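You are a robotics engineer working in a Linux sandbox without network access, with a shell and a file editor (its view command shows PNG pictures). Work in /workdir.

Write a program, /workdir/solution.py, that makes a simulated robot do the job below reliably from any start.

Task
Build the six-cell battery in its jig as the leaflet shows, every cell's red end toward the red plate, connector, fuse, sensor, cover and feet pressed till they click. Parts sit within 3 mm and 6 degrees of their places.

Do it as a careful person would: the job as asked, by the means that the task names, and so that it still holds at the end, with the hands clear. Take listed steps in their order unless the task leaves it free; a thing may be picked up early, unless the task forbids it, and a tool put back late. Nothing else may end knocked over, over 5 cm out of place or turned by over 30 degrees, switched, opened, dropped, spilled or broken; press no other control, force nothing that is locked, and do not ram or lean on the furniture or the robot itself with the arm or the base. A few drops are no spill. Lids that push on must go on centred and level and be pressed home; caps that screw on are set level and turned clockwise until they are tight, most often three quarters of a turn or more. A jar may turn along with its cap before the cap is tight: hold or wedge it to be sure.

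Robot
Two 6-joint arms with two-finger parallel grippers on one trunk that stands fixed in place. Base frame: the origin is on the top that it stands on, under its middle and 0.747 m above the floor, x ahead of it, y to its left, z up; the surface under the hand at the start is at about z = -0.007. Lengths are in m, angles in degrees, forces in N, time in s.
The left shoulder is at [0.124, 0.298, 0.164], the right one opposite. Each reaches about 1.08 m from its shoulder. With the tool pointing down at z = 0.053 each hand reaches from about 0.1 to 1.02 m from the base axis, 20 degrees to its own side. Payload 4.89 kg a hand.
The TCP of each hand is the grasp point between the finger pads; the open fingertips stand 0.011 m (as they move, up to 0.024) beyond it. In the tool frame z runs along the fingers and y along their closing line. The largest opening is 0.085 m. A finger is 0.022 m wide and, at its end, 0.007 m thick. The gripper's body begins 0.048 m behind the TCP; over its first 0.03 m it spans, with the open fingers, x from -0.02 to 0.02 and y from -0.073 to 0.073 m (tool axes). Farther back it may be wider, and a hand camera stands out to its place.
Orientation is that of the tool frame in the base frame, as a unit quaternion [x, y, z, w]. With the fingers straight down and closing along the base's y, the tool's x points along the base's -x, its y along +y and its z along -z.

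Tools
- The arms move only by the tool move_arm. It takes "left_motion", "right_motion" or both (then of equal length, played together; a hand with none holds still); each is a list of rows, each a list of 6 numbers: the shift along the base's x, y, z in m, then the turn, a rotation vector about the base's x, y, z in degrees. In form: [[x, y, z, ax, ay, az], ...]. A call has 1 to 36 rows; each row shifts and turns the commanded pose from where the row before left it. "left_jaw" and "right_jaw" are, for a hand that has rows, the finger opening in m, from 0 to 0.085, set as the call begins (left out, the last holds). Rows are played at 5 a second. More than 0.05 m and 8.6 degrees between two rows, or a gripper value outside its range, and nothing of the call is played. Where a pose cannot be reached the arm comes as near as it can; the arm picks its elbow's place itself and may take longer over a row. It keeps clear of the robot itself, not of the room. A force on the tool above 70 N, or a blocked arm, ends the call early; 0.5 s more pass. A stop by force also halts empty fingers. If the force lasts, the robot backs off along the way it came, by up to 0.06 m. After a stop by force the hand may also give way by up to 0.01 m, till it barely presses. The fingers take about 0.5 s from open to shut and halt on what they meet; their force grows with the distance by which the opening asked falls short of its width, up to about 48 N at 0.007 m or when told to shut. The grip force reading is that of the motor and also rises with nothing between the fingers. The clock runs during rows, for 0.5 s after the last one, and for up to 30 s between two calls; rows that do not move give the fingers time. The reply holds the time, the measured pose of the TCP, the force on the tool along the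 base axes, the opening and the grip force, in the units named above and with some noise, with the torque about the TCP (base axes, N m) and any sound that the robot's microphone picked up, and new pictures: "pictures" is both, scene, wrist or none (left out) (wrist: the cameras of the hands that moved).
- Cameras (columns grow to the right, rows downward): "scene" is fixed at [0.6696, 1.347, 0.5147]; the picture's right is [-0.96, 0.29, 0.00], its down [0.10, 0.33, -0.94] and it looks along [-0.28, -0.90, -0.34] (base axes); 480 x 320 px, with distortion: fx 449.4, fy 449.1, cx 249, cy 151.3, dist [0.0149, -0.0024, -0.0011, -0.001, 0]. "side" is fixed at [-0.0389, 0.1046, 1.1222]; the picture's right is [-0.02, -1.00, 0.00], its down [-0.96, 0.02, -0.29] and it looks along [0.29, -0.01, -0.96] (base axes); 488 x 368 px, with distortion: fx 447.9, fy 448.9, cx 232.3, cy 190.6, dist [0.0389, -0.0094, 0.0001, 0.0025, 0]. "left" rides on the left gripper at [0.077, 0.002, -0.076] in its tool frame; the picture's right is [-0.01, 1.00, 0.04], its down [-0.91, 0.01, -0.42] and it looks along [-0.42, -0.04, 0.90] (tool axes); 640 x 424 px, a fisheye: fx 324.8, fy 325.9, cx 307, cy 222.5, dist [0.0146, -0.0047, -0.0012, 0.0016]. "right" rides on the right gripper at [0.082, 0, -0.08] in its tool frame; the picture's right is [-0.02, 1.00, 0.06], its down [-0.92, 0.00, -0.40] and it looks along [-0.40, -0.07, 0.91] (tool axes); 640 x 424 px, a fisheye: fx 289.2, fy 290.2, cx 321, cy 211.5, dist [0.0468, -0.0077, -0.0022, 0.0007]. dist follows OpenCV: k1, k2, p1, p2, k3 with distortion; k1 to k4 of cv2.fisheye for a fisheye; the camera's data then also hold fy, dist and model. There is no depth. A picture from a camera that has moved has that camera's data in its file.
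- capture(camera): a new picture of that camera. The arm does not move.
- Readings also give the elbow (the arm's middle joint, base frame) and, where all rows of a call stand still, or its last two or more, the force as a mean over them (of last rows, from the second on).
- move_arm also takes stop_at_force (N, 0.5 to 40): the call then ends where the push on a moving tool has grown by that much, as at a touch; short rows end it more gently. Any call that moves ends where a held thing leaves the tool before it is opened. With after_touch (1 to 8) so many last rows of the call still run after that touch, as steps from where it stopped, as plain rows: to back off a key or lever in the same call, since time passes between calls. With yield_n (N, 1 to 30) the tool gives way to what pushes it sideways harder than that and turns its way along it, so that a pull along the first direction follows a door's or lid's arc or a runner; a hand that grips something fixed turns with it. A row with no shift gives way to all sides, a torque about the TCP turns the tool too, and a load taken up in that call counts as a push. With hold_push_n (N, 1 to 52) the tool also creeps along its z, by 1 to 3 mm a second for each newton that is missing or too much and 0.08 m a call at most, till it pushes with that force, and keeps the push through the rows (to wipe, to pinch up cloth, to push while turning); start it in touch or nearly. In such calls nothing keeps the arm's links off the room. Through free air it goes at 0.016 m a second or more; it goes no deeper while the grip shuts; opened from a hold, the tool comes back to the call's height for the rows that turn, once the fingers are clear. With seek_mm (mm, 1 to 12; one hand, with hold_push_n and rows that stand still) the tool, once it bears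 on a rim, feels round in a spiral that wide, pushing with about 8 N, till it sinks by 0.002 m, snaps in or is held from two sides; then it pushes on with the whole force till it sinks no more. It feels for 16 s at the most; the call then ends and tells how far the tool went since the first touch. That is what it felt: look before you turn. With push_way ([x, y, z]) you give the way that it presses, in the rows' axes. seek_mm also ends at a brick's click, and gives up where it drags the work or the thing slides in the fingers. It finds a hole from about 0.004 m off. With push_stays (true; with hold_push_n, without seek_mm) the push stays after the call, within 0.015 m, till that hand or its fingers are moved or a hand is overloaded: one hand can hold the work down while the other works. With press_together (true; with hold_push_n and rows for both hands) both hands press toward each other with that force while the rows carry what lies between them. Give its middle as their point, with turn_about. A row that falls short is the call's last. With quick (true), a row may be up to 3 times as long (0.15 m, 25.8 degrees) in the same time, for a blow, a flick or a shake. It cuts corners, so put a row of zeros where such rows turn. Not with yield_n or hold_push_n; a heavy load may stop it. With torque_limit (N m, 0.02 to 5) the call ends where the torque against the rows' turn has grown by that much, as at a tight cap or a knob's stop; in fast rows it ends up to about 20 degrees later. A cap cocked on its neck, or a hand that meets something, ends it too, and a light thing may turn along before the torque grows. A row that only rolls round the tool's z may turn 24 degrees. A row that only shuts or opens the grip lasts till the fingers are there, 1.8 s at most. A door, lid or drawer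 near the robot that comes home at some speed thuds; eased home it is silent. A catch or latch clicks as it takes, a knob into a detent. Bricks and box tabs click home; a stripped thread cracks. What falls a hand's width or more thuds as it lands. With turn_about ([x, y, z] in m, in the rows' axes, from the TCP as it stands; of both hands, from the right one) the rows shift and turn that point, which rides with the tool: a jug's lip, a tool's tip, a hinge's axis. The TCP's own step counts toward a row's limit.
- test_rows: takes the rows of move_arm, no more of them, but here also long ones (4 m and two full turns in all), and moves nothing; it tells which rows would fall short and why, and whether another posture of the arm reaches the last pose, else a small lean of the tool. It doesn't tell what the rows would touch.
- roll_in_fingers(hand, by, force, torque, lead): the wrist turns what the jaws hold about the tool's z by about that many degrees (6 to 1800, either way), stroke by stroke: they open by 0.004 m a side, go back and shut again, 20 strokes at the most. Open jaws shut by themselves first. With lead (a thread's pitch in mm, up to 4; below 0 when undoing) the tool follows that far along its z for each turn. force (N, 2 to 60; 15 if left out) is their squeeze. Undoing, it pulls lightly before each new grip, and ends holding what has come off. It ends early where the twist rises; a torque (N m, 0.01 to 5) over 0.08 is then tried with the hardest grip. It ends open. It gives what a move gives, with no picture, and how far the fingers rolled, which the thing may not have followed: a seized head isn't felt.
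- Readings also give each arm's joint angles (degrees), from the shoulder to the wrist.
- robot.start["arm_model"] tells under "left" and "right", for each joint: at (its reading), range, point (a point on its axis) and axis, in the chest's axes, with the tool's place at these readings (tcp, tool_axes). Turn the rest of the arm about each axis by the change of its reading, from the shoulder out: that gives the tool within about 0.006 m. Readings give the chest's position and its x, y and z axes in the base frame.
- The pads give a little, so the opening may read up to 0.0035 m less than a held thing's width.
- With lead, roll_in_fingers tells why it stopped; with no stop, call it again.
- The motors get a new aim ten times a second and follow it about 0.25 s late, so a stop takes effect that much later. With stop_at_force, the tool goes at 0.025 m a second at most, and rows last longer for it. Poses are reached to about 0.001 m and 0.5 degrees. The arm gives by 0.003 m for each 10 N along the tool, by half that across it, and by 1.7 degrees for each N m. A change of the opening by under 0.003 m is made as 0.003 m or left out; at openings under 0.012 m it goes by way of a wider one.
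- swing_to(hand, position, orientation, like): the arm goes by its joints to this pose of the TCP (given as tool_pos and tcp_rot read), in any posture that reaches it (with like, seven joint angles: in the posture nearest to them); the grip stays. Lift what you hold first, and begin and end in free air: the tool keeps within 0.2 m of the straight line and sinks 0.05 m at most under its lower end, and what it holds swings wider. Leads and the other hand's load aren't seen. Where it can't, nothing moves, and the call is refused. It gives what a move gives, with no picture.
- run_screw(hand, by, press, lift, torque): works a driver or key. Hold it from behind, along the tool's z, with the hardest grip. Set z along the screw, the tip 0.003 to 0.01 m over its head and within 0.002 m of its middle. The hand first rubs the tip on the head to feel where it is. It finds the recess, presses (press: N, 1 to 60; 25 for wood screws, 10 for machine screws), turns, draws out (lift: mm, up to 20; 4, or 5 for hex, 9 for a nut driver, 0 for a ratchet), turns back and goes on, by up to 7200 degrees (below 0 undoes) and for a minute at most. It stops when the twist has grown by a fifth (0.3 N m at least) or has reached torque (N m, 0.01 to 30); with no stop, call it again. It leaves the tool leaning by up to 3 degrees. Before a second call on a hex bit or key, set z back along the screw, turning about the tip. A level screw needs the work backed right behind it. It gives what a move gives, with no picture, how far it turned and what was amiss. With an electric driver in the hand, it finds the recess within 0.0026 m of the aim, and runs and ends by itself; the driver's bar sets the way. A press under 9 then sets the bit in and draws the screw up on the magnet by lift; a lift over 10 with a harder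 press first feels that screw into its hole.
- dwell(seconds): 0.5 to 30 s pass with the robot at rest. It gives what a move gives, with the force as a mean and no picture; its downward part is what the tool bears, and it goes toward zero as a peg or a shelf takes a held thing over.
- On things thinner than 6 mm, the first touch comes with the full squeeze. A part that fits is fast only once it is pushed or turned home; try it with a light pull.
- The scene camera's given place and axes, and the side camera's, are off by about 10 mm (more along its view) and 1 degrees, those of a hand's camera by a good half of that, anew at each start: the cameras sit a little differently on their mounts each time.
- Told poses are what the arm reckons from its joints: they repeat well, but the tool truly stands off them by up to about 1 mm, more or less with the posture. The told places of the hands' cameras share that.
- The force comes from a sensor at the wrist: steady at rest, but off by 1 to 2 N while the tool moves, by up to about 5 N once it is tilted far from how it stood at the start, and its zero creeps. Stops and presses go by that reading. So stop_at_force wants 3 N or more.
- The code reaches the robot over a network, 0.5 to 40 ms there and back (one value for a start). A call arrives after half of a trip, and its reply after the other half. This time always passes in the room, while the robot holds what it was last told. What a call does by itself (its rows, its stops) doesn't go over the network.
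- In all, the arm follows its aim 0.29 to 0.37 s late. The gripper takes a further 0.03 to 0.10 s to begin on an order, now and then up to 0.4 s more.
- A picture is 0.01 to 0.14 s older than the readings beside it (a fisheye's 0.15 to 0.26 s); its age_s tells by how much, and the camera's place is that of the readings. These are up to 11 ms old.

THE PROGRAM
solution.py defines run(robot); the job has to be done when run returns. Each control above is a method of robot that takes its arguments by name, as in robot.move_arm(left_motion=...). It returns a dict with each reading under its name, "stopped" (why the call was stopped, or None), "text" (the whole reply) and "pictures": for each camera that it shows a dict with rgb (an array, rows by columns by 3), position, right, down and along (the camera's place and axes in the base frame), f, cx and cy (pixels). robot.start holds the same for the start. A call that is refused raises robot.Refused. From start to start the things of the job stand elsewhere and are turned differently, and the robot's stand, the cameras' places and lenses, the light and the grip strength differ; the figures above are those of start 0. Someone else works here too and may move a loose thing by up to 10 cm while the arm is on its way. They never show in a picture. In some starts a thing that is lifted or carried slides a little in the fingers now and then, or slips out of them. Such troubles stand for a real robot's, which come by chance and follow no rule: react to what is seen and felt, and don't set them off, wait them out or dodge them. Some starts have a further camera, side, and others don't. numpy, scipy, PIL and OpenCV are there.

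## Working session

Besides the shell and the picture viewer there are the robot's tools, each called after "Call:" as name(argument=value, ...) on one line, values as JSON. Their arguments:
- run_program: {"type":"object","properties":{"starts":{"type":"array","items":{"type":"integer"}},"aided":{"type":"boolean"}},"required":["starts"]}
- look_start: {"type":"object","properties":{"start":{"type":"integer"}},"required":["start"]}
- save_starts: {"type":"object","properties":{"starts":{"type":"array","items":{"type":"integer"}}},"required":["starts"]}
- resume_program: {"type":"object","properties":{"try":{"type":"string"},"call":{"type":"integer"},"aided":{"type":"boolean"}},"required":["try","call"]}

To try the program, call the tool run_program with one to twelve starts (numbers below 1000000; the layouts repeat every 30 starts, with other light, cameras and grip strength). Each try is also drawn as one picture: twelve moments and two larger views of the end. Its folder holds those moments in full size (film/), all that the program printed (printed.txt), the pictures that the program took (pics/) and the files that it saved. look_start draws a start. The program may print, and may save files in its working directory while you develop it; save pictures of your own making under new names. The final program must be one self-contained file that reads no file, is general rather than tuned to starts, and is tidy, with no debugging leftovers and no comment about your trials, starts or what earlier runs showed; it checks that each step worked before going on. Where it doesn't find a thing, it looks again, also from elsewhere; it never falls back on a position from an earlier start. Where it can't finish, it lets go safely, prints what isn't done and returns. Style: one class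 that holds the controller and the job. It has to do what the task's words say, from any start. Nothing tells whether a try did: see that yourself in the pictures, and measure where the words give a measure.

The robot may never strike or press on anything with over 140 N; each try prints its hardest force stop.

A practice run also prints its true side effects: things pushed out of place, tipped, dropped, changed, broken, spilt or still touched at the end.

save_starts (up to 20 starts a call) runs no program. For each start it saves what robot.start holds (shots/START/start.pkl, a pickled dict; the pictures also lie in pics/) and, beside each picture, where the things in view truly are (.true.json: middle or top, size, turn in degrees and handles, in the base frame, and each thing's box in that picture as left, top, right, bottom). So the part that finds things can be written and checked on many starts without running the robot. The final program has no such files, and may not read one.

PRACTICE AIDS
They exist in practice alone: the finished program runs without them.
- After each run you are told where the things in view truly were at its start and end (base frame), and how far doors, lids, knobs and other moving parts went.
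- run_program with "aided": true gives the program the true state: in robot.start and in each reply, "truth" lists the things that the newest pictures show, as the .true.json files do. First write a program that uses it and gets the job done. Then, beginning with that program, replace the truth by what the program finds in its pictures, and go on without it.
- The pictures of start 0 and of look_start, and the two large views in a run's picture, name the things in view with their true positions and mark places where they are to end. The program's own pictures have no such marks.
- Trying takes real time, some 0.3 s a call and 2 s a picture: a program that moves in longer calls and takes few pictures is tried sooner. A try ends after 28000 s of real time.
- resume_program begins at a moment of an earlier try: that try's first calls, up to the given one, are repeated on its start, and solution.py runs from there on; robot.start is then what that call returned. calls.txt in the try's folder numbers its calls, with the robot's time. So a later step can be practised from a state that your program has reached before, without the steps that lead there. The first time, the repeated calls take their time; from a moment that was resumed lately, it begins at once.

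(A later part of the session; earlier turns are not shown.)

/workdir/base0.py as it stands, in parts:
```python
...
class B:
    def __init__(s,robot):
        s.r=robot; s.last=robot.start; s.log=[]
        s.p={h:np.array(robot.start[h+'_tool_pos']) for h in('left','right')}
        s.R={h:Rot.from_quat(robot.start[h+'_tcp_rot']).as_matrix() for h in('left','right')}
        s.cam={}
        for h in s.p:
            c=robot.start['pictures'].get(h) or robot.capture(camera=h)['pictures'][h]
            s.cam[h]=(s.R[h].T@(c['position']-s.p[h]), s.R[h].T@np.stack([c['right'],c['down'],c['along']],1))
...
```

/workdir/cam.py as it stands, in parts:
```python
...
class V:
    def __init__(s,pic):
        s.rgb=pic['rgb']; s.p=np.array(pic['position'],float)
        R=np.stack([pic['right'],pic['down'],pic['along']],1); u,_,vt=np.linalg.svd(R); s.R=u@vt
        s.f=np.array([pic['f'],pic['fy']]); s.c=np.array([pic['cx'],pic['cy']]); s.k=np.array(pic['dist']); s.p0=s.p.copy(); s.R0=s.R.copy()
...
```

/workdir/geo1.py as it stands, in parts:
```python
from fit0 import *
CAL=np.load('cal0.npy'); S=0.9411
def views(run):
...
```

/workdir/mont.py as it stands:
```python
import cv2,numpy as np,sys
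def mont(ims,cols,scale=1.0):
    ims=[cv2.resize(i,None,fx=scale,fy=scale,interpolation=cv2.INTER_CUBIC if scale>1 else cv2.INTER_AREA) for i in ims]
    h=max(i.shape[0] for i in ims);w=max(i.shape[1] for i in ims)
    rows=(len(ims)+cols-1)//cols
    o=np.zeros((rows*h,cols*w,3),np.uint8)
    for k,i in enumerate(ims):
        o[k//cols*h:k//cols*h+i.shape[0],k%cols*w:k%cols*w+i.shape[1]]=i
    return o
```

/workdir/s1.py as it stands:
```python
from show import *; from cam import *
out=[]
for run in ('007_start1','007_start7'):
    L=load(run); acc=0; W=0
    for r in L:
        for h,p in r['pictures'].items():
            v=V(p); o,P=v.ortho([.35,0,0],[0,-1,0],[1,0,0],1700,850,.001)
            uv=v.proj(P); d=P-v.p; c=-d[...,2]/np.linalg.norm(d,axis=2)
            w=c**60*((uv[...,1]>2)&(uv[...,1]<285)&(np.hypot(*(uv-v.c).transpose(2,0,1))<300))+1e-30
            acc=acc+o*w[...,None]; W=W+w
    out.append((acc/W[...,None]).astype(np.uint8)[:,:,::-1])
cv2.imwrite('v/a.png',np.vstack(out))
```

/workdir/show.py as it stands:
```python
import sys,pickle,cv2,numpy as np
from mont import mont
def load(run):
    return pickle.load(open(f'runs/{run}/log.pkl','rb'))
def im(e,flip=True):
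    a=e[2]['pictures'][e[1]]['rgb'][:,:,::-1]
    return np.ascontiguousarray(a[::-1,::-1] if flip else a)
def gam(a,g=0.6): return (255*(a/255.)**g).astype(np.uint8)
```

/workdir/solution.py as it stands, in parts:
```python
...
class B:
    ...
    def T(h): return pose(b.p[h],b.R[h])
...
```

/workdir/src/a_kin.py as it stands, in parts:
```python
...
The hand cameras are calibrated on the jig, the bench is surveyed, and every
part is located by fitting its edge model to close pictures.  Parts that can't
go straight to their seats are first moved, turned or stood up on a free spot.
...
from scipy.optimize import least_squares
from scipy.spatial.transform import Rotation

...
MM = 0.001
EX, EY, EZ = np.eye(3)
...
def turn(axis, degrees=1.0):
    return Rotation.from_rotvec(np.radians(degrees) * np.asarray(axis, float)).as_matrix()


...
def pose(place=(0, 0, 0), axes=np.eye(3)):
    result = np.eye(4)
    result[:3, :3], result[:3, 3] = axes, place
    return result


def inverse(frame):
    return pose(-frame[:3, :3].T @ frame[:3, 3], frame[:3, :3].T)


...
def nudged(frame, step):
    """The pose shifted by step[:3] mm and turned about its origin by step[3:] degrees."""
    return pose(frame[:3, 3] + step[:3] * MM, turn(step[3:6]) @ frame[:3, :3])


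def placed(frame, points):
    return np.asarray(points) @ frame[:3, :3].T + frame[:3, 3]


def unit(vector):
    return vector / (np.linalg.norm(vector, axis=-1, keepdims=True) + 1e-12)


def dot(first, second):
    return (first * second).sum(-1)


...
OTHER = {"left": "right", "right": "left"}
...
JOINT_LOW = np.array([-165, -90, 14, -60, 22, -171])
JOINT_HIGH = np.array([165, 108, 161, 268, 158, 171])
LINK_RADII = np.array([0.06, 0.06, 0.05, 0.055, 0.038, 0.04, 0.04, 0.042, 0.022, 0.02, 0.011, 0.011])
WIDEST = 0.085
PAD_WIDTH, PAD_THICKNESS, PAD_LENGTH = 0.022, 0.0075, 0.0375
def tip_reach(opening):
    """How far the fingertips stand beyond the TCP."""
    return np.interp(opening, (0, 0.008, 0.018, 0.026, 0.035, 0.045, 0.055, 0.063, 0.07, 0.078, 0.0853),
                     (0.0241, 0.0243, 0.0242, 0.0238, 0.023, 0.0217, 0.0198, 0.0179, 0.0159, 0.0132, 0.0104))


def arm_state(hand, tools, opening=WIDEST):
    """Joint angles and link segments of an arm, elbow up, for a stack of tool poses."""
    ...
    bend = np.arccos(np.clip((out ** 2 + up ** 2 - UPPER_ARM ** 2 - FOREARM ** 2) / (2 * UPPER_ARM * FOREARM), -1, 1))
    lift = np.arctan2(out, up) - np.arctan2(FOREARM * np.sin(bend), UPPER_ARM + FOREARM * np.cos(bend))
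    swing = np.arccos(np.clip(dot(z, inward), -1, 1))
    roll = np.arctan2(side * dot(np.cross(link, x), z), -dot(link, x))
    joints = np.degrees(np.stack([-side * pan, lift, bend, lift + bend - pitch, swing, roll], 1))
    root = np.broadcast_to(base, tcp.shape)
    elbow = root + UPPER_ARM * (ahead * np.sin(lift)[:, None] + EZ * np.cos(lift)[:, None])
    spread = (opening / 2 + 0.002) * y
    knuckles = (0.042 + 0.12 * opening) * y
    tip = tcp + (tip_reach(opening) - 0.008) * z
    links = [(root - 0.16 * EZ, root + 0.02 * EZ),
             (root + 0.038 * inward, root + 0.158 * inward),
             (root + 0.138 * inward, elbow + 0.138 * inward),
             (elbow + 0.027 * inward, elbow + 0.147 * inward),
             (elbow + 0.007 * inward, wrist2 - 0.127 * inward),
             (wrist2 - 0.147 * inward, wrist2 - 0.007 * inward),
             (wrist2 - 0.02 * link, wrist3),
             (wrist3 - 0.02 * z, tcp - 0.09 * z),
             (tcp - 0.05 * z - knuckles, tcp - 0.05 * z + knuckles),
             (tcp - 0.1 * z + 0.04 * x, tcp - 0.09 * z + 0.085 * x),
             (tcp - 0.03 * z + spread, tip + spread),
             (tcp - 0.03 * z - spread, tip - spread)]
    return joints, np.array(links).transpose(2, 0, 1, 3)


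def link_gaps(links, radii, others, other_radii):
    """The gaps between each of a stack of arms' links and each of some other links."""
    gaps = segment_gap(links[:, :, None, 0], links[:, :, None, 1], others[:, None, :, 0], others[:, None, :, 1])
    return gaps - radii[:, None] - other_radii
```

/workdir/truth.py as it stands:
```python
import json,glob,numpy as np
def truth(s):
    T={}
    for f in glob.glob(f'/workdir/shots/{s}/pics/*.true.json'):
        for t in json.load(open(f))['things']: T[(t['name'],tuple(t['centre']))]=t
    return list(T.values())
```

```bash
cd /workdir
python3 - <<'E'
s=open('/workdir/src/a_kin.py').read()
s=s.replace("LINK_RADII = np.array([0.06, 0.06, 0.05, 0.055, 0.038, 0.04, 0.04, 0.042, 0.022, 0.02, 0.011, 0.011])",
"""LINK_RADII = np.array([0.071, 0.063, 0.041, 0.06, 0.035, 0.041, 0.036, 0.038, 0.014, 0.007, 0.006, 0.006])
LINK_BULK = np.array([0.075, 0.065, 0.05, 0.06, 0.045, 0.048, 0.048, 0.045, 0.024, 0.024, 0.013, 0.013])
POST = np.array([[[[0, 0, -0.05], [0, 0, 0.034]], [[0.007, 0, 0.094], [0, 0, 0.094]], [[0, 0, 0.094], [-0.158, 0, 0.8]]]])
POST_RADII = np.array([0.031, 0.005, 0.0])
SELF_MARGIN = 0.025""")
s=s.replace("knuckles = (0.042 + 0.12 * opening) * y","knuckles = 0.057 * y")
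s=s.replace("(tcp - 0.05 * z - knuckles, tcp - 0.05 * z + knuckles)","(tcp - 0.057 * z - knuckles, tcp - 0.057 * z + knuckles)")
s=s.replace("tcp - 0.09 * z + 0.085 * x","tcp - 0.098 * z + 0.082 * x")
s+='''

def robot_clearance(hand, tools, other_tool, opening=WIDEST):
    """For each tool pose, the room left to the robot's own parts; negative out of reach."""
    joints, links = arm_state(hand, tools, opening)
    gaps = [link_gaps(links[:, 5:], LINK_RADII[5:], links[:, :3], LINK_RADII[:3]),
            link_gaps(links[:, 3:], LINK_RADII[3:], POST, POST_RADII)]
    if other_tool is not None:
        gaps.append(link_gaps(links[:, 2:], LINK_RADII[2:], arm_state(OTHER[hand], other_tool)[1], LINK_RADII))
    gap = np.min([each.min((1, 2)) for each in gaps], 0) - SELF_MARGIN
    return np.where(((joints > JOINT_LOW) & (joints < JOINT_HIGH)).all(1), gap, -1.0)
'''
s=s.replace("from scipy.spatial.transform","from scipy.spatial import ConvexHull\nfrom scipy.spatial.transform")
open('/workdir/src/a_kin.py','w').write(s)
E
cat > src/b_shape.py <<'E'


# ---------------------------------------------------------------- solid models

def block(xs, ys, zs, bevel=0.0):
    """The corners of a box, bevelled round its bottom; a bare number spans both ways."""
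    xs, ys = (np.array(span if np.ndim(span) else (-span, span), float) for span in (xs, ys))
    inset = np.array([bevel, -bevel])
    return np.array(list(itertools.product(xs, ys, (zs[0] + bevel, zs[1])))
                    + list(itertools.product(xs + inset, ys + inset, zs[:1])))


def drum(rings, along=2, middle=(0, 0, 0), sides=24):
    """The corners of a round solid, from the (place, radius) of its rings."""
    angles = np.arange(sides) * 2 * np.pi / sides
    points = [(radius * np.cos(a), radius * np.sin(a), place) for place, radius in rings for a in angles]
    return np.roll(points, along - 2, axis=1) + middle


def outline(xs, ys, z):
    return [(xs[0], ys[0], z), (xs[1], ys[0], z), (xs[1], ys[1], z), (xs[0], ys[1], z)]


def inside(planes, points):
    return (points @ planes[:, :3].T + planes[:, 3]).max(-1) < 0


def build_model(solids, marks=(), patches=(), scale=1.0, piece=4.0):
    """Edge pieces and coloured surface points of a union of convex (colour, corners) solids.

    Marks are outlines printed on upward faces, patches (colour, point) samples on them.
    """
    hulls = [ConvexHull(corners) for _, corners in solids]
    planes = [np.unique(hull.equations.round(7), axis=0) for hull in hulls]
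    pieces, samples = [], [(colour, point, EZ) for colour, point in patches]
    chance = np.random.default_rng(0)

    def cut(start, end):
        count = int(np.linalg.norm(end - start) / piece + 0.7)
        return [(start + (end - start) * (k + 0.5) / count, (end - start) / count) for k in range(count)]

    for index, ((colour, corners), hull) in enumerate(zip(solids, hulls)):
        others = [(solids[k][0], planes[k]) for k in range(len(solids)) if k != index]
        for face, neighbours in enumerate(hull.neighbors):
            for k, neighbour in enumerate(neighbours):
                first, second = hull.equations[[face, neighbour], :3]
                if neighbour < face or first @ second > 0.9999:
                    continue
                beside = 0.02 * unit(np.array([first - second, second - first])) + 0.002 * unit(first + second)
                for middle, span in cut(*corners[np.delete(hull.simplices[face], k)]):
                    if any(inside(other, middle + 0.02 * unit(first + second)) and inside(other, middle + beside).all()
                           for _, other in others):
                        continue
                    if not any(name == colour and inside(other, middle + beside).any() for name, other in others):
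                        pieces.append((middle, span, first, second))
        triangles = corners[hull.simplices]
        areas = np.linalg.norm(np.cross(triangles[:, 1] - triangles[:, 0], triangles[:, 2] - triangles[:, 0]), axis=1)
        count = int(round(80 * hull.area / sum(each.area for each in hulls)))
        for face in chance.choice(len(areas), count, p=areas / areas.sum()):
            point, normal = chance.dirichlet((2, 2, 2)) @ triangles[face], hull.equations[face, :3]
            if not any(inside(other, point + 0.02 * normal) for _, other in others):
                samples.append((colour, point, normal))
    for mark in map(np.array, marks):
        for start, end in zip(mark, np.roll(mark, -1, 0)):
            pieces += [(middle, span, EZ, EZ) for middle, span in cut(start, end) or [((start + end) / 2, end - start)]]
    size = scale * MM
    middles, spans, firsts, seconds = map(np.array, zip(*pieces))
    colours, points, normals = map(np.array, zip(*samples))
    corners = np.vstack([each for _, each in solids]) * size
    bend = dot(firsts, seconds)
    return Record(middles=middles * size, spans=spans * size, firsts=firsts, seconds=seconds,
                  smooth=(bend > 0.9) & (bend < 0.9999), colours=colours, points=points * size, normals=normals,
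                  planes=[each * [1, 1, 1, size] for each in planes], corners=corners, half=corners.max(0))


def gripper_solids(opening):
    """Pads, fingers and linkage in the tool frame, in millimetres."""
    gap, tip = opening / 2 / MM, tip_reach(opening) / MM
    solids = []
    for side in (1, -1):
        pad = block(11, (gap, gap + PAD_THICKNESS / MM), (tip - PAD_LENGTH / MM, tip))
        finger = np.vstack([block(8, (gap + 7, gap + 14), (tip - 8, tip - 7)),
                            block(10, (gap + 7, gap + 18), (tip - 39, tip - 38))])
        linkage = np.vstack([block(19, (gap, gap + 32), (tip - 46, tip - 38.5)), block(20, (0, 74), (-70, -52))])
        solids += [(colour, corners * [1, side, 1]) for colour, corners in
                   (("pad", pad), ("finger", finger), ("finger", linkage))]
    return solids + [("finger", block(38, 45, (-100, -60)))]
E
cat > src/d_vis.py <<'E'


# ---------------------------------------------------------------- cameras and model fitting

def project(view, points, camera=None):
    """Fisheye pixels of points in the base frame."""
    camera = view.camera if camera is None else camera
    local = (points - camera[:3, 3]) @ camera[:3, :3]
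    radius = np.sqrt(local[..., 0] ** 2 + local[..., 1] ** 2) + 1e-12
    angle = np.minimum(np.arctan2(radius, local[..., 2]), 1.6)
    square, k = angle * angle, view.distortion
    bent = angle * (1 + square * (k[0] + square * (k[1] + square * (k[2] + square * k[3]))))
    return local[..., :2] * (bent / radius)[..., None] * view.focal + view.centre


def sight_lines(view, pixels):
    """Unit rays through pixels, in the camera's axes."""
    plain = (pixels - view.centre) / view.focal
    bent = np.linalg.norm(plain, axis=-1) + 1e-12
    angle, k = bent, view.distortion
    for _ in range(8):
        square = angle * angle
        angle = bent / (1 + square * (k[0] + square * (k[1] + square * (k[2] + square * k[3]))))
    return np.concatenate([plain * (np.sin(angle) / bent)[..., None], np.cos(angle)[..., None]], -1)


def sample(image, pixels, mode=cv2.INTER_LINEAR):
    """The image's values at pixels of any shape; zero outside it."""
    flat = pixels.reshape(-1, 2)
    grid = np.zeros((len(flat) // 1024 + 1, 1024, 2), np.float32)
    grid.reshape(-1, 2)[:len(flat)] = flat
    values = cv2.remap(image, grid, None, mode).reshape((-1,) + image.shape[2:])
    return values[:len(flat)].reshape(pixels.shape[:-1] + image.shape[2:])


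def blank_out(view, corners):
    """Marks the pixels behind a convex body as hidden."""
    starts, ends = (corners[each] for each in np.triu_indices(len(corners), 1))
    points = corners if len(corners) > 24 else np.linspace(starts, ends, 9).reshape(-1, 3)
    points = points[unit(points - view.camera[:3, 3]) @ view.camera[:3, 2] > 0.15]
    if len(points) > 2:
        hull = cv2.convexHull(project(view, points).round().astype(np.int32))
        cv2.fillConvexPoly(view.clear, hull, 0)
        cv2.polylines(view.clear, [hull], True, 0, 7)


def visible_edges(model, eye):
    """Which edge pieces face an eye that is given in the model's frame."""
    first, second = dot(eye - model.middles, model.firsts) > 0, dot(eye - model.middles, model.seconds) > 0
    return np.where(model.smooth, first != second, first | second)


def hidden_by(model, eye, points):
    """Which points the model hides from an eye, all in the model's frame."""
    rays = eye - points
    starts = points + 0.15 * MM * unit(rays)
    hidden = np.zeros(len(points), bool)
    for planes in model.planes:
        height, rate = starts @ planes[:, :3].T + planes[:, 3] + 1e-6, rays @ planes[:, :3].T + 1e-15
        enter = np.where(rate < 0, -height / rate, 0).max(1)
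        leave = np.where(rate > 0, -height / rate, 1).min(1)
        hidden |= enter < leave
    return hidden


def edges_in_sight(view, camera, model, frame, blockers=(), masked=True):
    """Middles and spans, in the model's frame, of the edge pieces that a view shows."""
    eye = placed(np.linalg.inv(frame), camera[:3, 3])
    keep = visible_edges(model, eye)
    middles, spans = model.middles[keep], model.spans[keep]
    keep = np.abs(dot(unit(spans), unit(eye - middles))) < 0.95
    if len(model.planes) > 1:
        keep &= ~hidden_by(model, eye, middles)
    for other, other_frame in blockers:
        back = inverse(other_frame)
        keep &= ~hidden_by(other, placed(back, camera[:3, 3]), placed(back @ frame, middles))
    keep &= sample(view.clear if masked else view.lit, project(view, placed(frame, middles), camera)) > 0.99
    return middles[keep], spans[keep]


def measure_edges(view, camera, middles, spans, window):
    """Finds the picture's edge near each piece: its plane of sight, strength and offset in pixels."""
    centre = project(view, middles, camera)
    run = project(view, middles + spans / 2, camera) - project(view, middles - spans / 2, camera)
    across = unit(run[:, ::-1] * [-1, 1])
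    offsets = np.arange(-window - 2, window + 2.1, 0.5)
    pixels = (centre[:, None, None] + np.linspace(-0.4, 0.4, 5)[:, None, None] * run[:, None, None]
              + offsets[:, None] * across[:, None, None])
    profile = sample(view.image, pixels, cv2.INTER_CUBIC).mean(1)
    slope = 2 * np.linalg.norm(ndimage.gaussian_filter1d(profile, 1.0, axis=1, order=1), axis=2)
    before, here, after = slope[:, :-2], slope[:, 1:-1], slope[:, 2:]
    peaks = (here > before) & (here >= after) & (np.abs(offsets[1:-1]) <= window)
    merit = peaks * np.sqrt(np.maximum(here - 1.0, 0)) * np.exp(-0.8 * (offsets[1:-1] / window) ** 2)
    best = np.arange(len(merit)), merit.argmax(1)
    offset = offsets[1:-1][best[1]] + 0.25 * (before - after)[best] / np.minimum((before - 2 * here + after)[best], -1e-6)
    strength = np.where(merit[best] > 0, np.clip((here[best] - 1.5) / 4.0, 0, 1), 0)
    offset = np.where(strength > 0, offset, 0)
    found = centre + offset[:, None] * across
    return unit(np.cross(sight_lines(view, found - unit(run)), sight_lines(view, found + unit(run)))), strength, offset


def fit_edges(scene, spread, windows, start=None):
    """Fits parameters so that models lie on the pictures' edges.

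    scene(parameters) lists (view, camera pose, model, model pose, blockers, masked), and
    spread says how far each parameter is expected to lie from zero.  Returns the
    parameters and, for each entry, the share of its edges that the picture bears out.
    """
    spread = np.asarray(spread, float)
    values = np.zeros(len(spread)) if start is None else np.array(start, float)

    def observe(window):
        found = []
        for view, camera, model, frame, blockers, masked in scene(values):
            middles, spans = edges_in_sight(view, camera, model, frame, blockers, masked)
            found.append((middles,) + measure_edges(view, camera, placed(frame, middles), spans @ frame[:3, :3].T, window))
        return found

    def misses(trial, found):
        return np.concatenate([dot(unit(placed(inverse(camera) @ frame, middles)), planes) * view.focal[0]
                               for (view, camera, _, frame, _, _), (middles, planes, _, _) in zip(scene(trial), found)])

    for window in windows:
        found = observe(window)
        miss, strength = misses(values, found), np.concatenate([each[2] for each in found])
        slopes = np.array([(misses(values + step, found) - miss) / 0.01 for step in 0.01 * np.eye(len(values))]).T
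        step = np.zeros(len(values))
        for softness in (1.0, 0.5, 0.25, 0.2):
            weight = strength / (1 + ((miss + slopes @ step) / (softness * window)) ** 2)
            normal = slopes.T @ (slopes * weight[:, None]) + np.diag(spread ** -2)
            step = -np.linalg.solve(normal, slopes.T @ (weight * miss) + values / spread ** 2)
        values = values + step
    support = [np.sum(strength * np.exp(-offset ** 2)) / (len(strength) + 1) for _, _, strength, offset in observe(2.5)]
    return values, np.array(support)
E
cat > src/c_parts.py <<'E'


# ---------------------------------------------------------------- the kit, at its nominal size

def jig_model(scale):
    """The jig, from the middle of its top face; x runs to the plus end, y to the back."""
    solids = [("jig", block(139.7, 54.6, (-10, 0)))]
    for sx, sy in itertools.product((1, -1), repeat=2):
        for xs, ys in (((BX, BX + 5), (BY - 18, BY + 5)), ((BX - 18, BX), (BY, BY + 5))):
            solids.append(("black", block(xs, ys, (0, BH)) * [sx, sy, 1] + [0, BO, 0]))
    return build_model(solids, [outline((-75.3, 75.3), (-51.6, -38.25), 0.2)], scale=scale, piece=8)
BX, BY, BH, BO = 113.2, 29.6, 6, 4.5
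E
cat > dev.py <<'E'
import glob,pickle,sys,time,os
for _f in sorted(glob.glob('/workdir/src/*.py')): exec(compile(open(_f).read(),_f,'exec'))
from mont import mont
from truth import truth
np.set_printoptions(precision=2,suppress=True,linewidth=170)
def gam(a,g=0.6): return (255*(np.clip(a,0,255)/255.)**g).astype(np.uint8)
def oldviews(run):
    CAL=np.load('cal0.npy'); out=[]
    for tag,h,r in pickle.load(open(f'runs/{run}/log.pkl','rb')):
        p=r['pictures'][h]; told=pose(p['position'],Rotation.from_matrix(np.stack([p['right'],p['down'],p['along']],1)).as_matrix())
        v=Record(hand=h,tag=tag,told=told,camera=told@nudged(pose(),CAL[0 if h=='right' else 1][11:]),image=p['rgb'].astype(np.float32),focal=np.array([p['f'],p['fy']]),centre=np.array([p['cx'],p['cy']]),distortion=p['dist'])
        v.lit=np.ones((424,640),np.float32); v.clear=v.lit.copy()
        if h+'_tool_pos' in r:
            v.tool=pose(r[h+'_tool_pos'],Rotation.from_quat(r[h+'_tcp_rot']).as_matrix()); v.opening=r[h+'_opening']
            for _,c in gripper_solids(v.opening): blank_out(v,placed(v.tool,c*MM))
        out.append(v)
    return out
def draw(v,items,size=400,g=.7,pad=12,masked=True,centre=None):
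    P=np.vstack([project(v,placed(f,m.corners)) for m,f in (items if centre is None else [centre])]); lo,hi=P.min(0)-pad,P.max(0)+pad
    k=size/(hi-lo).max(); wh=np.maximum(((hi-lo)*k).astype(int),8)
    a=cv2.warpAffine(gam(v.image[:,:,::-1],g),np.array([[k,0,-lo[0]*k],[0,k,-lo[1]*k]]),(int(wh[0]),int(wh[1])),flags=cv2.INTER_CUBIC)
    for m,f in items:
        mid,sp=edges_in_sight(v,v.camera,m,f,masked=masked)
        for p,q in zip((project(v,placed(f,mid-sp*.22))-lo)*k*16,(project(v,placed(f,mid+sp*.22))-lo)*k*16):
            cv2.line(a,tuple(map(int,p)),tuple(map(int,q)),(255,0,255),1,cv2.LINE_AA,4)
    return a
def grid(v,F,z,cx,cy,w,h,res,S=.9411,g=.6,plane='xy'):
    ax,ay={'xy':(0,1),'xz':(0,2),'yz':(1,2)}[plane]; az=3-ax-ay
    X,Y=np.meshgrid(cx+(np.arange(int(w/res))-(int(w/res)-1)/2)*res,cy-(np.arange(int(h/res))-(int(h/res)-1)/2)*res)
    P=np.zeros(X.shape+(3,)); P[...,ax]=X; P[...,ay]=Y; P[...,az]=z
    a=gam(sample(v.image,project(v,placed(F,P*S*MM)),cv2.INTER_CUBIC)[:,:,::-1],g).copy(); st=5 if res<.2 else 10
    for t in range(int(np.ceil((cx-w/2)/st))*st,int(cx+w/2),st):
        u=int(round((t-cx)/res+(a.shape[1]-1)/2)); cv2.line(a,(u,0),(u,8),(0,255,255))
        if t%(2*st)==0: cv2.putText(a,str(t),(u-10,20),0,.35,(0,255,255))
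    for t in range(int(np.ceil((cy-h/2)/st))*st,int(cy+h/2),st):
        u=int(round(-(t-cy)/res+(a.shape[0]-1)/2)); cv2.line(a,(0,u),(8,u),(0,255,255)); cv2.putText(a,str(t),(10,u+4),0,.35,(0,255,255))
    return a
def fitdims(groups,make,d0,frames,wins=(4,3,2,2),sp=1.0,pspread=(5,5,5,5,5,5)):
    """groups: list of view lists, each with its own pose; make(dims)->model. Dim slopes from rebuilt models."""
    d=np.array(d0,float); frames=list(frames)
    for w in wins:
        m=make(d); ms=[make(d+e*1e-4) for e in np.eye(len(d))]; A=[];R=[];W=[]
        for gi,(vs,F) in enumerate(zip(groups,frames)):
            for v in vs:
                mid,spn=edges_in_sight(v,v.camera,m,F); pl,st,off=measure_edges(v,v.camera,placed(F,mid),spn@F[:3,:3].T,w)
                f=lambda F,mid: dot(unit(placed(inverse(v.camera)@F,mid)),pl)*v.focal[0]
                r=f(F,mid); J=np.zeros((len(r),len(d)+6*len(frames)))
                for k,m2 in enumerate(ms):
                    D=np.linalg.norm(mid[:,None]-m2.middles,axis=2); J[:,k]=np.where(D.min(1)<1e-6,(f(F,m2.middles[D.argmin(1)])-r)/1e-4,0)
                for k in range(6): J[:,len(d)+6*gi+k]=(f(nudged(F,np.eye(6)[k]*.01),mid)-r)/.01
                A.append(J);R.append(r);W.append(st)
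        A=np.vstack(A);R=np.concatenate(R);W=np.concatenate(W); x=np.zeros(A.shape[1]); pr=np.r_[np.ones(len(d))/np.array(sp)**2,np.tile(1/np.array(pspread,float)**2,len(frames))]
        for s in (1,.5,.25,.2):
            ww=W/(1+((R+A@x)/(s*w))**2); x=-np.linalg.solve(A.T@(A*ww[:,None])+np.diag(pr),A.T@(ww*R))
        d+=x[:len(d)]; frames=[nudged(F,x[len(d)+6*i:][:6]) for i,F in enumerate(frames)]
    print('mad',1.48*np.median(np.abs((R+A@x)[W>.5])),'dims',d)
    return d,frames
E
cat > g3.py <<'E'
from dev import *
import dev
vs=oldviews('006_start0'); CAL=np.load('cal0.npy'); S=.9411
Fs=[pose(c[:3]*MM,turn(EZ,c[5]-90)) for c in CAL]
def mk(d):
    solids = [("jig", block(d[6], d[7], (-d[8], 0)))]
    for sx, sy in itertools.product((1, -1), repeat=2):
        for xs, ys in (((d[0], d[0] + d[4]), (d[1] - d[5], d[1] + d[4])), ((d[0] - d[5], d[0]), (d[1], d[1] + d[4]))):
            solids.append(("black", block(xs, ys, (0, d[2])) * [sx, sy, 1] + [0, d[3], 0]))
    return build_model(solids, [outline((-d[9], d[9]), (d[10], d[11]), 0.1)], scale=S, piece=8)
d,Fs=fitdims([vs[:12],vs[12:]],mk,[113.2,29.6,6,4.5,5,18,139.7,54.6,10,75.3,-51.6,-38.25],Fs,(5,4,3,2,2,2))
m=mk(d); ims=[draw(vs[3],[(m,Fs[0])],1500)]
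for g in (vs[:12],vs[12:]):
  for v in g[:6]+g[-1:]:
    pm=build_model([s for s in gripper_solids(v.opening) if s[0]=='pad']); fm=build_model([s for s in gripper_solids(v.opening) if s[0]!='pad'])
    def mk2(d):
        gap,tip=v.opening*500+d[0],tip_reach(v.opening)*1000
        return build_model([('pad%d'%s,block(11,(gap,gap+d[1]),(tip-d[2],tip))*[1,s,1]) for s in (1,-1)])
    print(v.opening,end=' '); d,F=fitdims([[v]],mk2,[0,7.5,37.5],[v.tool],pspread=(5,5,5,.01,.01,.01)); print('    ',placed(inverse(v.tool),F[0][:3,3])*1000)
    if v is vs[2]: ims.append(draw(v,[(mk2(d),F[0]),(fm,F[0])],1000,masked=False,centre=(pm,F[0]),pad=40,g=.5))
cv2.imwrite('v/a.png',mont(ims,1))
E
python3 g3.py
```

```text
mad 0.30190314319329536 dims [113.44  28.47   3.19   3.77   6.23  16.83 139.64  54.59   8.9   75.38 -51.54 -38.2 ]
0.0853 mad nan dims [ 0.   7.5 37.5]
     [0. 0. 0.]
0.06 mad nan dims [ 0.   7.5 37.5]
     [0. 0. 0.]
0.04 mad nan dims [ 0.   7.5 37.5]
     [0. 0. 0.]
0.02 mad nan dims [ 0.   7.5 37.5]
     [0. 0. 0.]
0.0 mad nan dims [ 0.   7.5 37.5]
     [0. 0. 0.]
0.0853 mad nan dims [ 0.   7.5 37.5]
     [ 0. -0. -0.]
0.0304 mad nan dims [ 0.   7.5 37.5]
     [0. 0. 0.]
0.0853 mad nan dims [ 0.   7.5 37.5]
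     [0. 0. 0.]
0.0603 mad nan dims [ 0.   7.5 37.5]
     [-0.  0.  0.]
0.0403 mad nan dims [ 0.   7.5 37.5]
     [0. 0. 0.]
0.0203 mad nan dims [ 0.   7.5 37.5]
     [0. 0. 0.]
0.0 mad nan dims [ 0.   7.5 37.5]
     [ 0. -0.  0.]
0.0853 mad nan dims [ 0.   7.5 37.5]
     [0. 0. 0.]
0.0299 mad nan dims [ 0.   7.5 37.5]
     [0. 0. 0.]
numpy/_core/fromnumeric.py:3860: RuntimeWarning: Mean of empty slice.
  return _methods._mean(a, axis=axis, dtype=dtype,
numpy/_core/_methods.py:144: RuntimeWarning: invalid value encountered in scalar divide
  ret = ret.dtype.type(ret / rcount)
```

View /workdir/v/a.png

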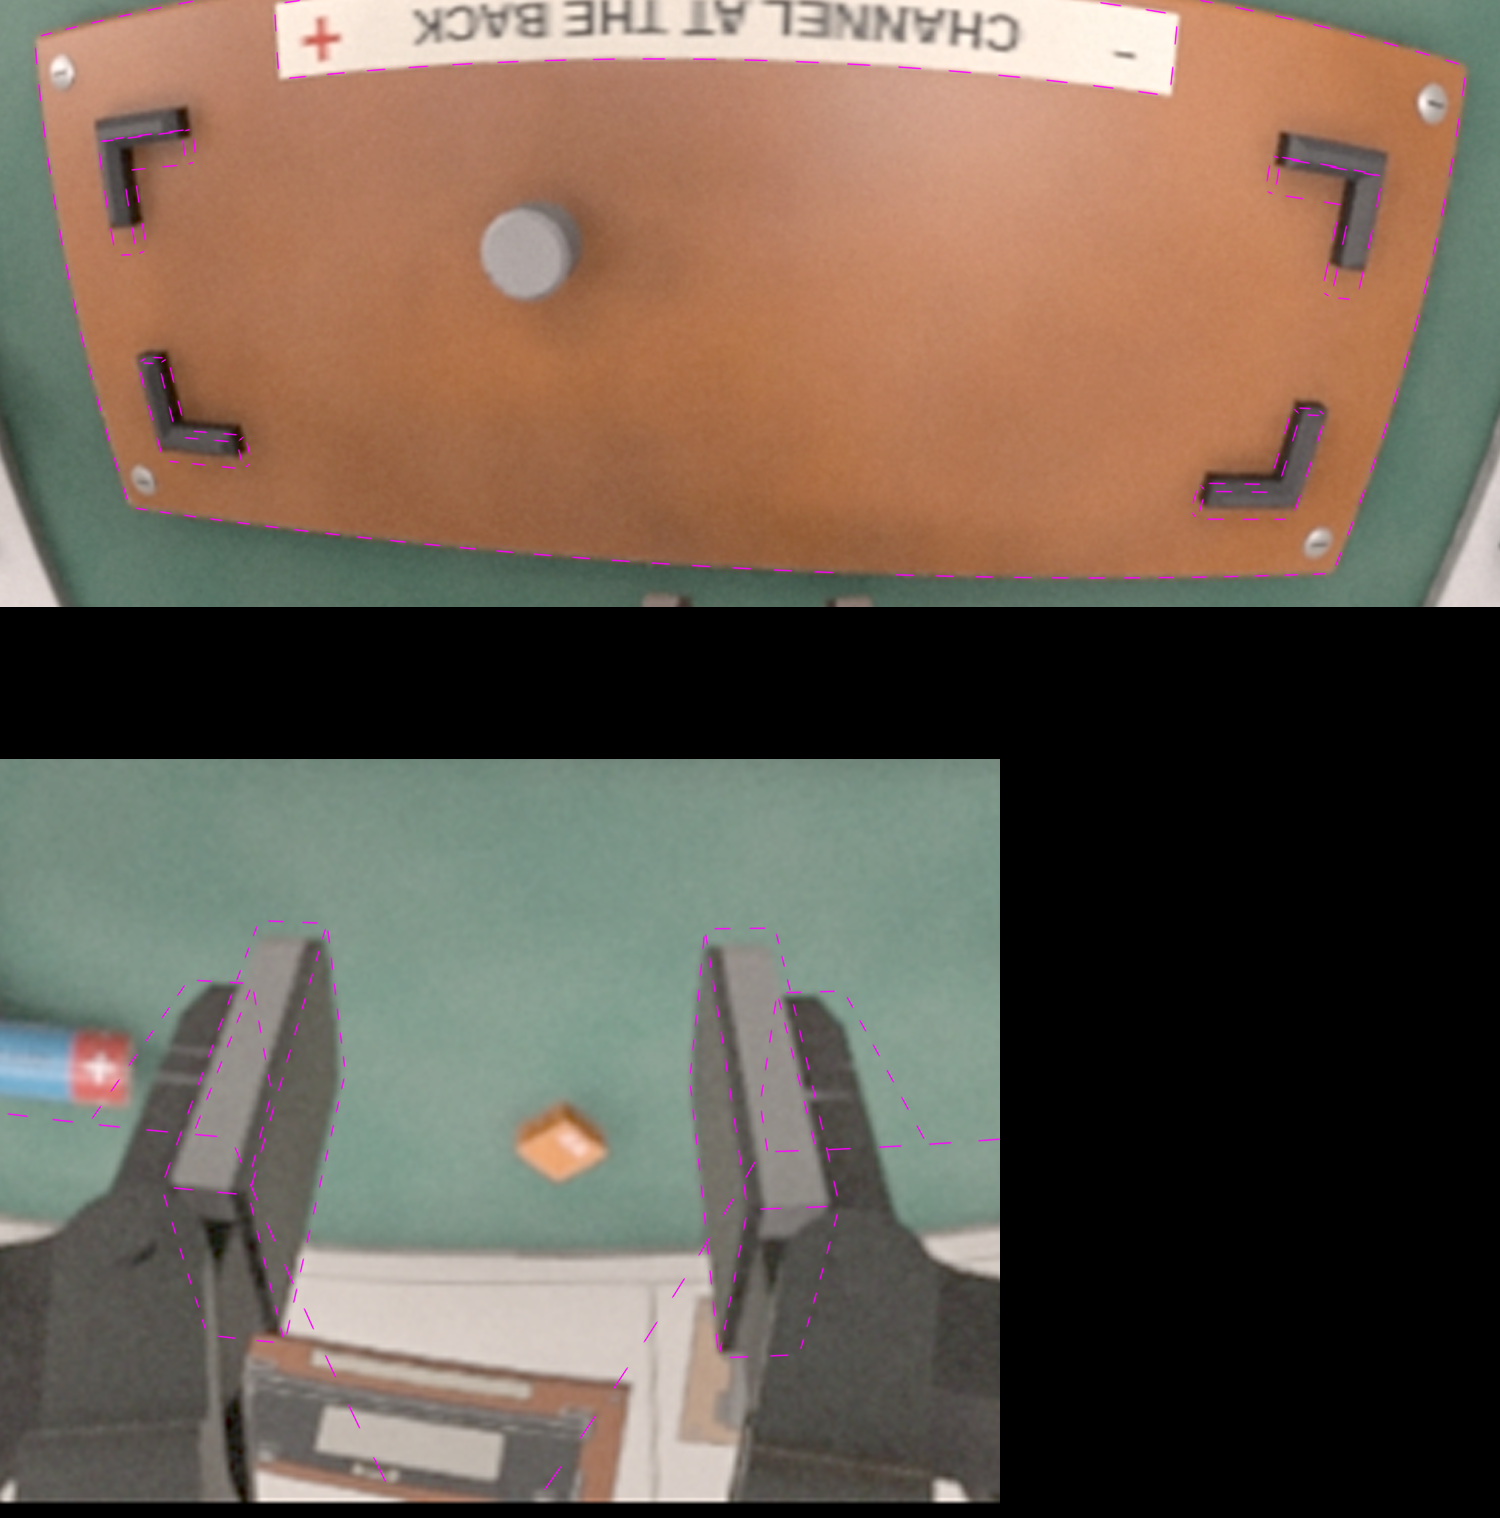

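```bash
cd /workdir && ls -la && wc -l src/* dev.py
```

```text
total 136
drwxr-xr-x  8 agent agent  4096 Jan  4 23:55 .
drwxr-xr-x 22 root  root   4096 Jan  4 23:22 ..
-rw-r--r--  1 agent agent   503 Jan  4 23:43 ba1.py
-rw-r--r--  1 agent agent  1803 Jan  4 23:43 ba2.py
-rw-r--r--  1 agent agent  1794 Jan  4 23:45 ba3.py
-rw-r--r--  1 agent agent   648 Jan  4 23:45 ba4.py
-rw-r--r--  1 agent agent   818 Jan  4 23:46 ba5.py
-rw-r--r--  1 agent agent  2048 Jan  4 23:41 base0.py
-rw-r--r--  1 agent agent   400 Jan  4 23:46 cal0.npy
-rw-r--r--  1 agent agent  1432 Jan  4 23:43 cam.py
-rw-r--r--  1 agent agent  4191 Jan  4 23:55 dev.py
-rw-r--r--  1 agent agent  2114 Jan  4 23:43 fit0.py
-rw-r--r--  1 agent agent  1405 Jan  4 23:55 g3.py
-rw-r--r--  1 agent agent  1073 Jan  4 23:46 geo1.py
-rw-r--r--  1 agent agent   977 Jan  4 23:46 geo2.py
-rw-r--r--  1 agent agent   437 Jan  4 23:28 mont.py
-rw-r--r--  1 agent agent  1110 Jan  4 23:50 orc.py
-rw-r--r--  1 agent agent  1474 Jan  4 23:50 orc2.py
drwxr-xr-x  2 agent agent  4096 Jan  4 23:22 pics
drwxr-xr-x 12 agent agent  4096 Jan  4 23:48 runs
-rw-r--r--  1 agent agent   558 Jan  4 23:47 s1.py
-rw-r--r--  1 agent agent   176 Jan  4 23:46 shell0.npy
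drwxr-xr-x 32 agent agent  4096 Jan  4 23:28 shots
-rw-r--r--  1 agent agent   316 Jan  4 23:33 show.py
-rw-r--r--  1 agent agent 10070 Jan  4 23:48 solution.py
drwxr-xr-x  2 agent agent  4096 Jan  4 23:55 src
drwxr-xr-x  3 agent agent  4096 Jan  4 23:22 start0
-rw-r--r--  1 agent agent   227 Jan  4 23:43 truth.py
drwxr-xr-x  2 agent agent  4096 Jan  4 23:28 v
  166 src/a_kin.py
   87 src/b_shape.py
   12 src/c_parts.py
  134 src/d_vis.py
   57 dev.py
  456 total
```

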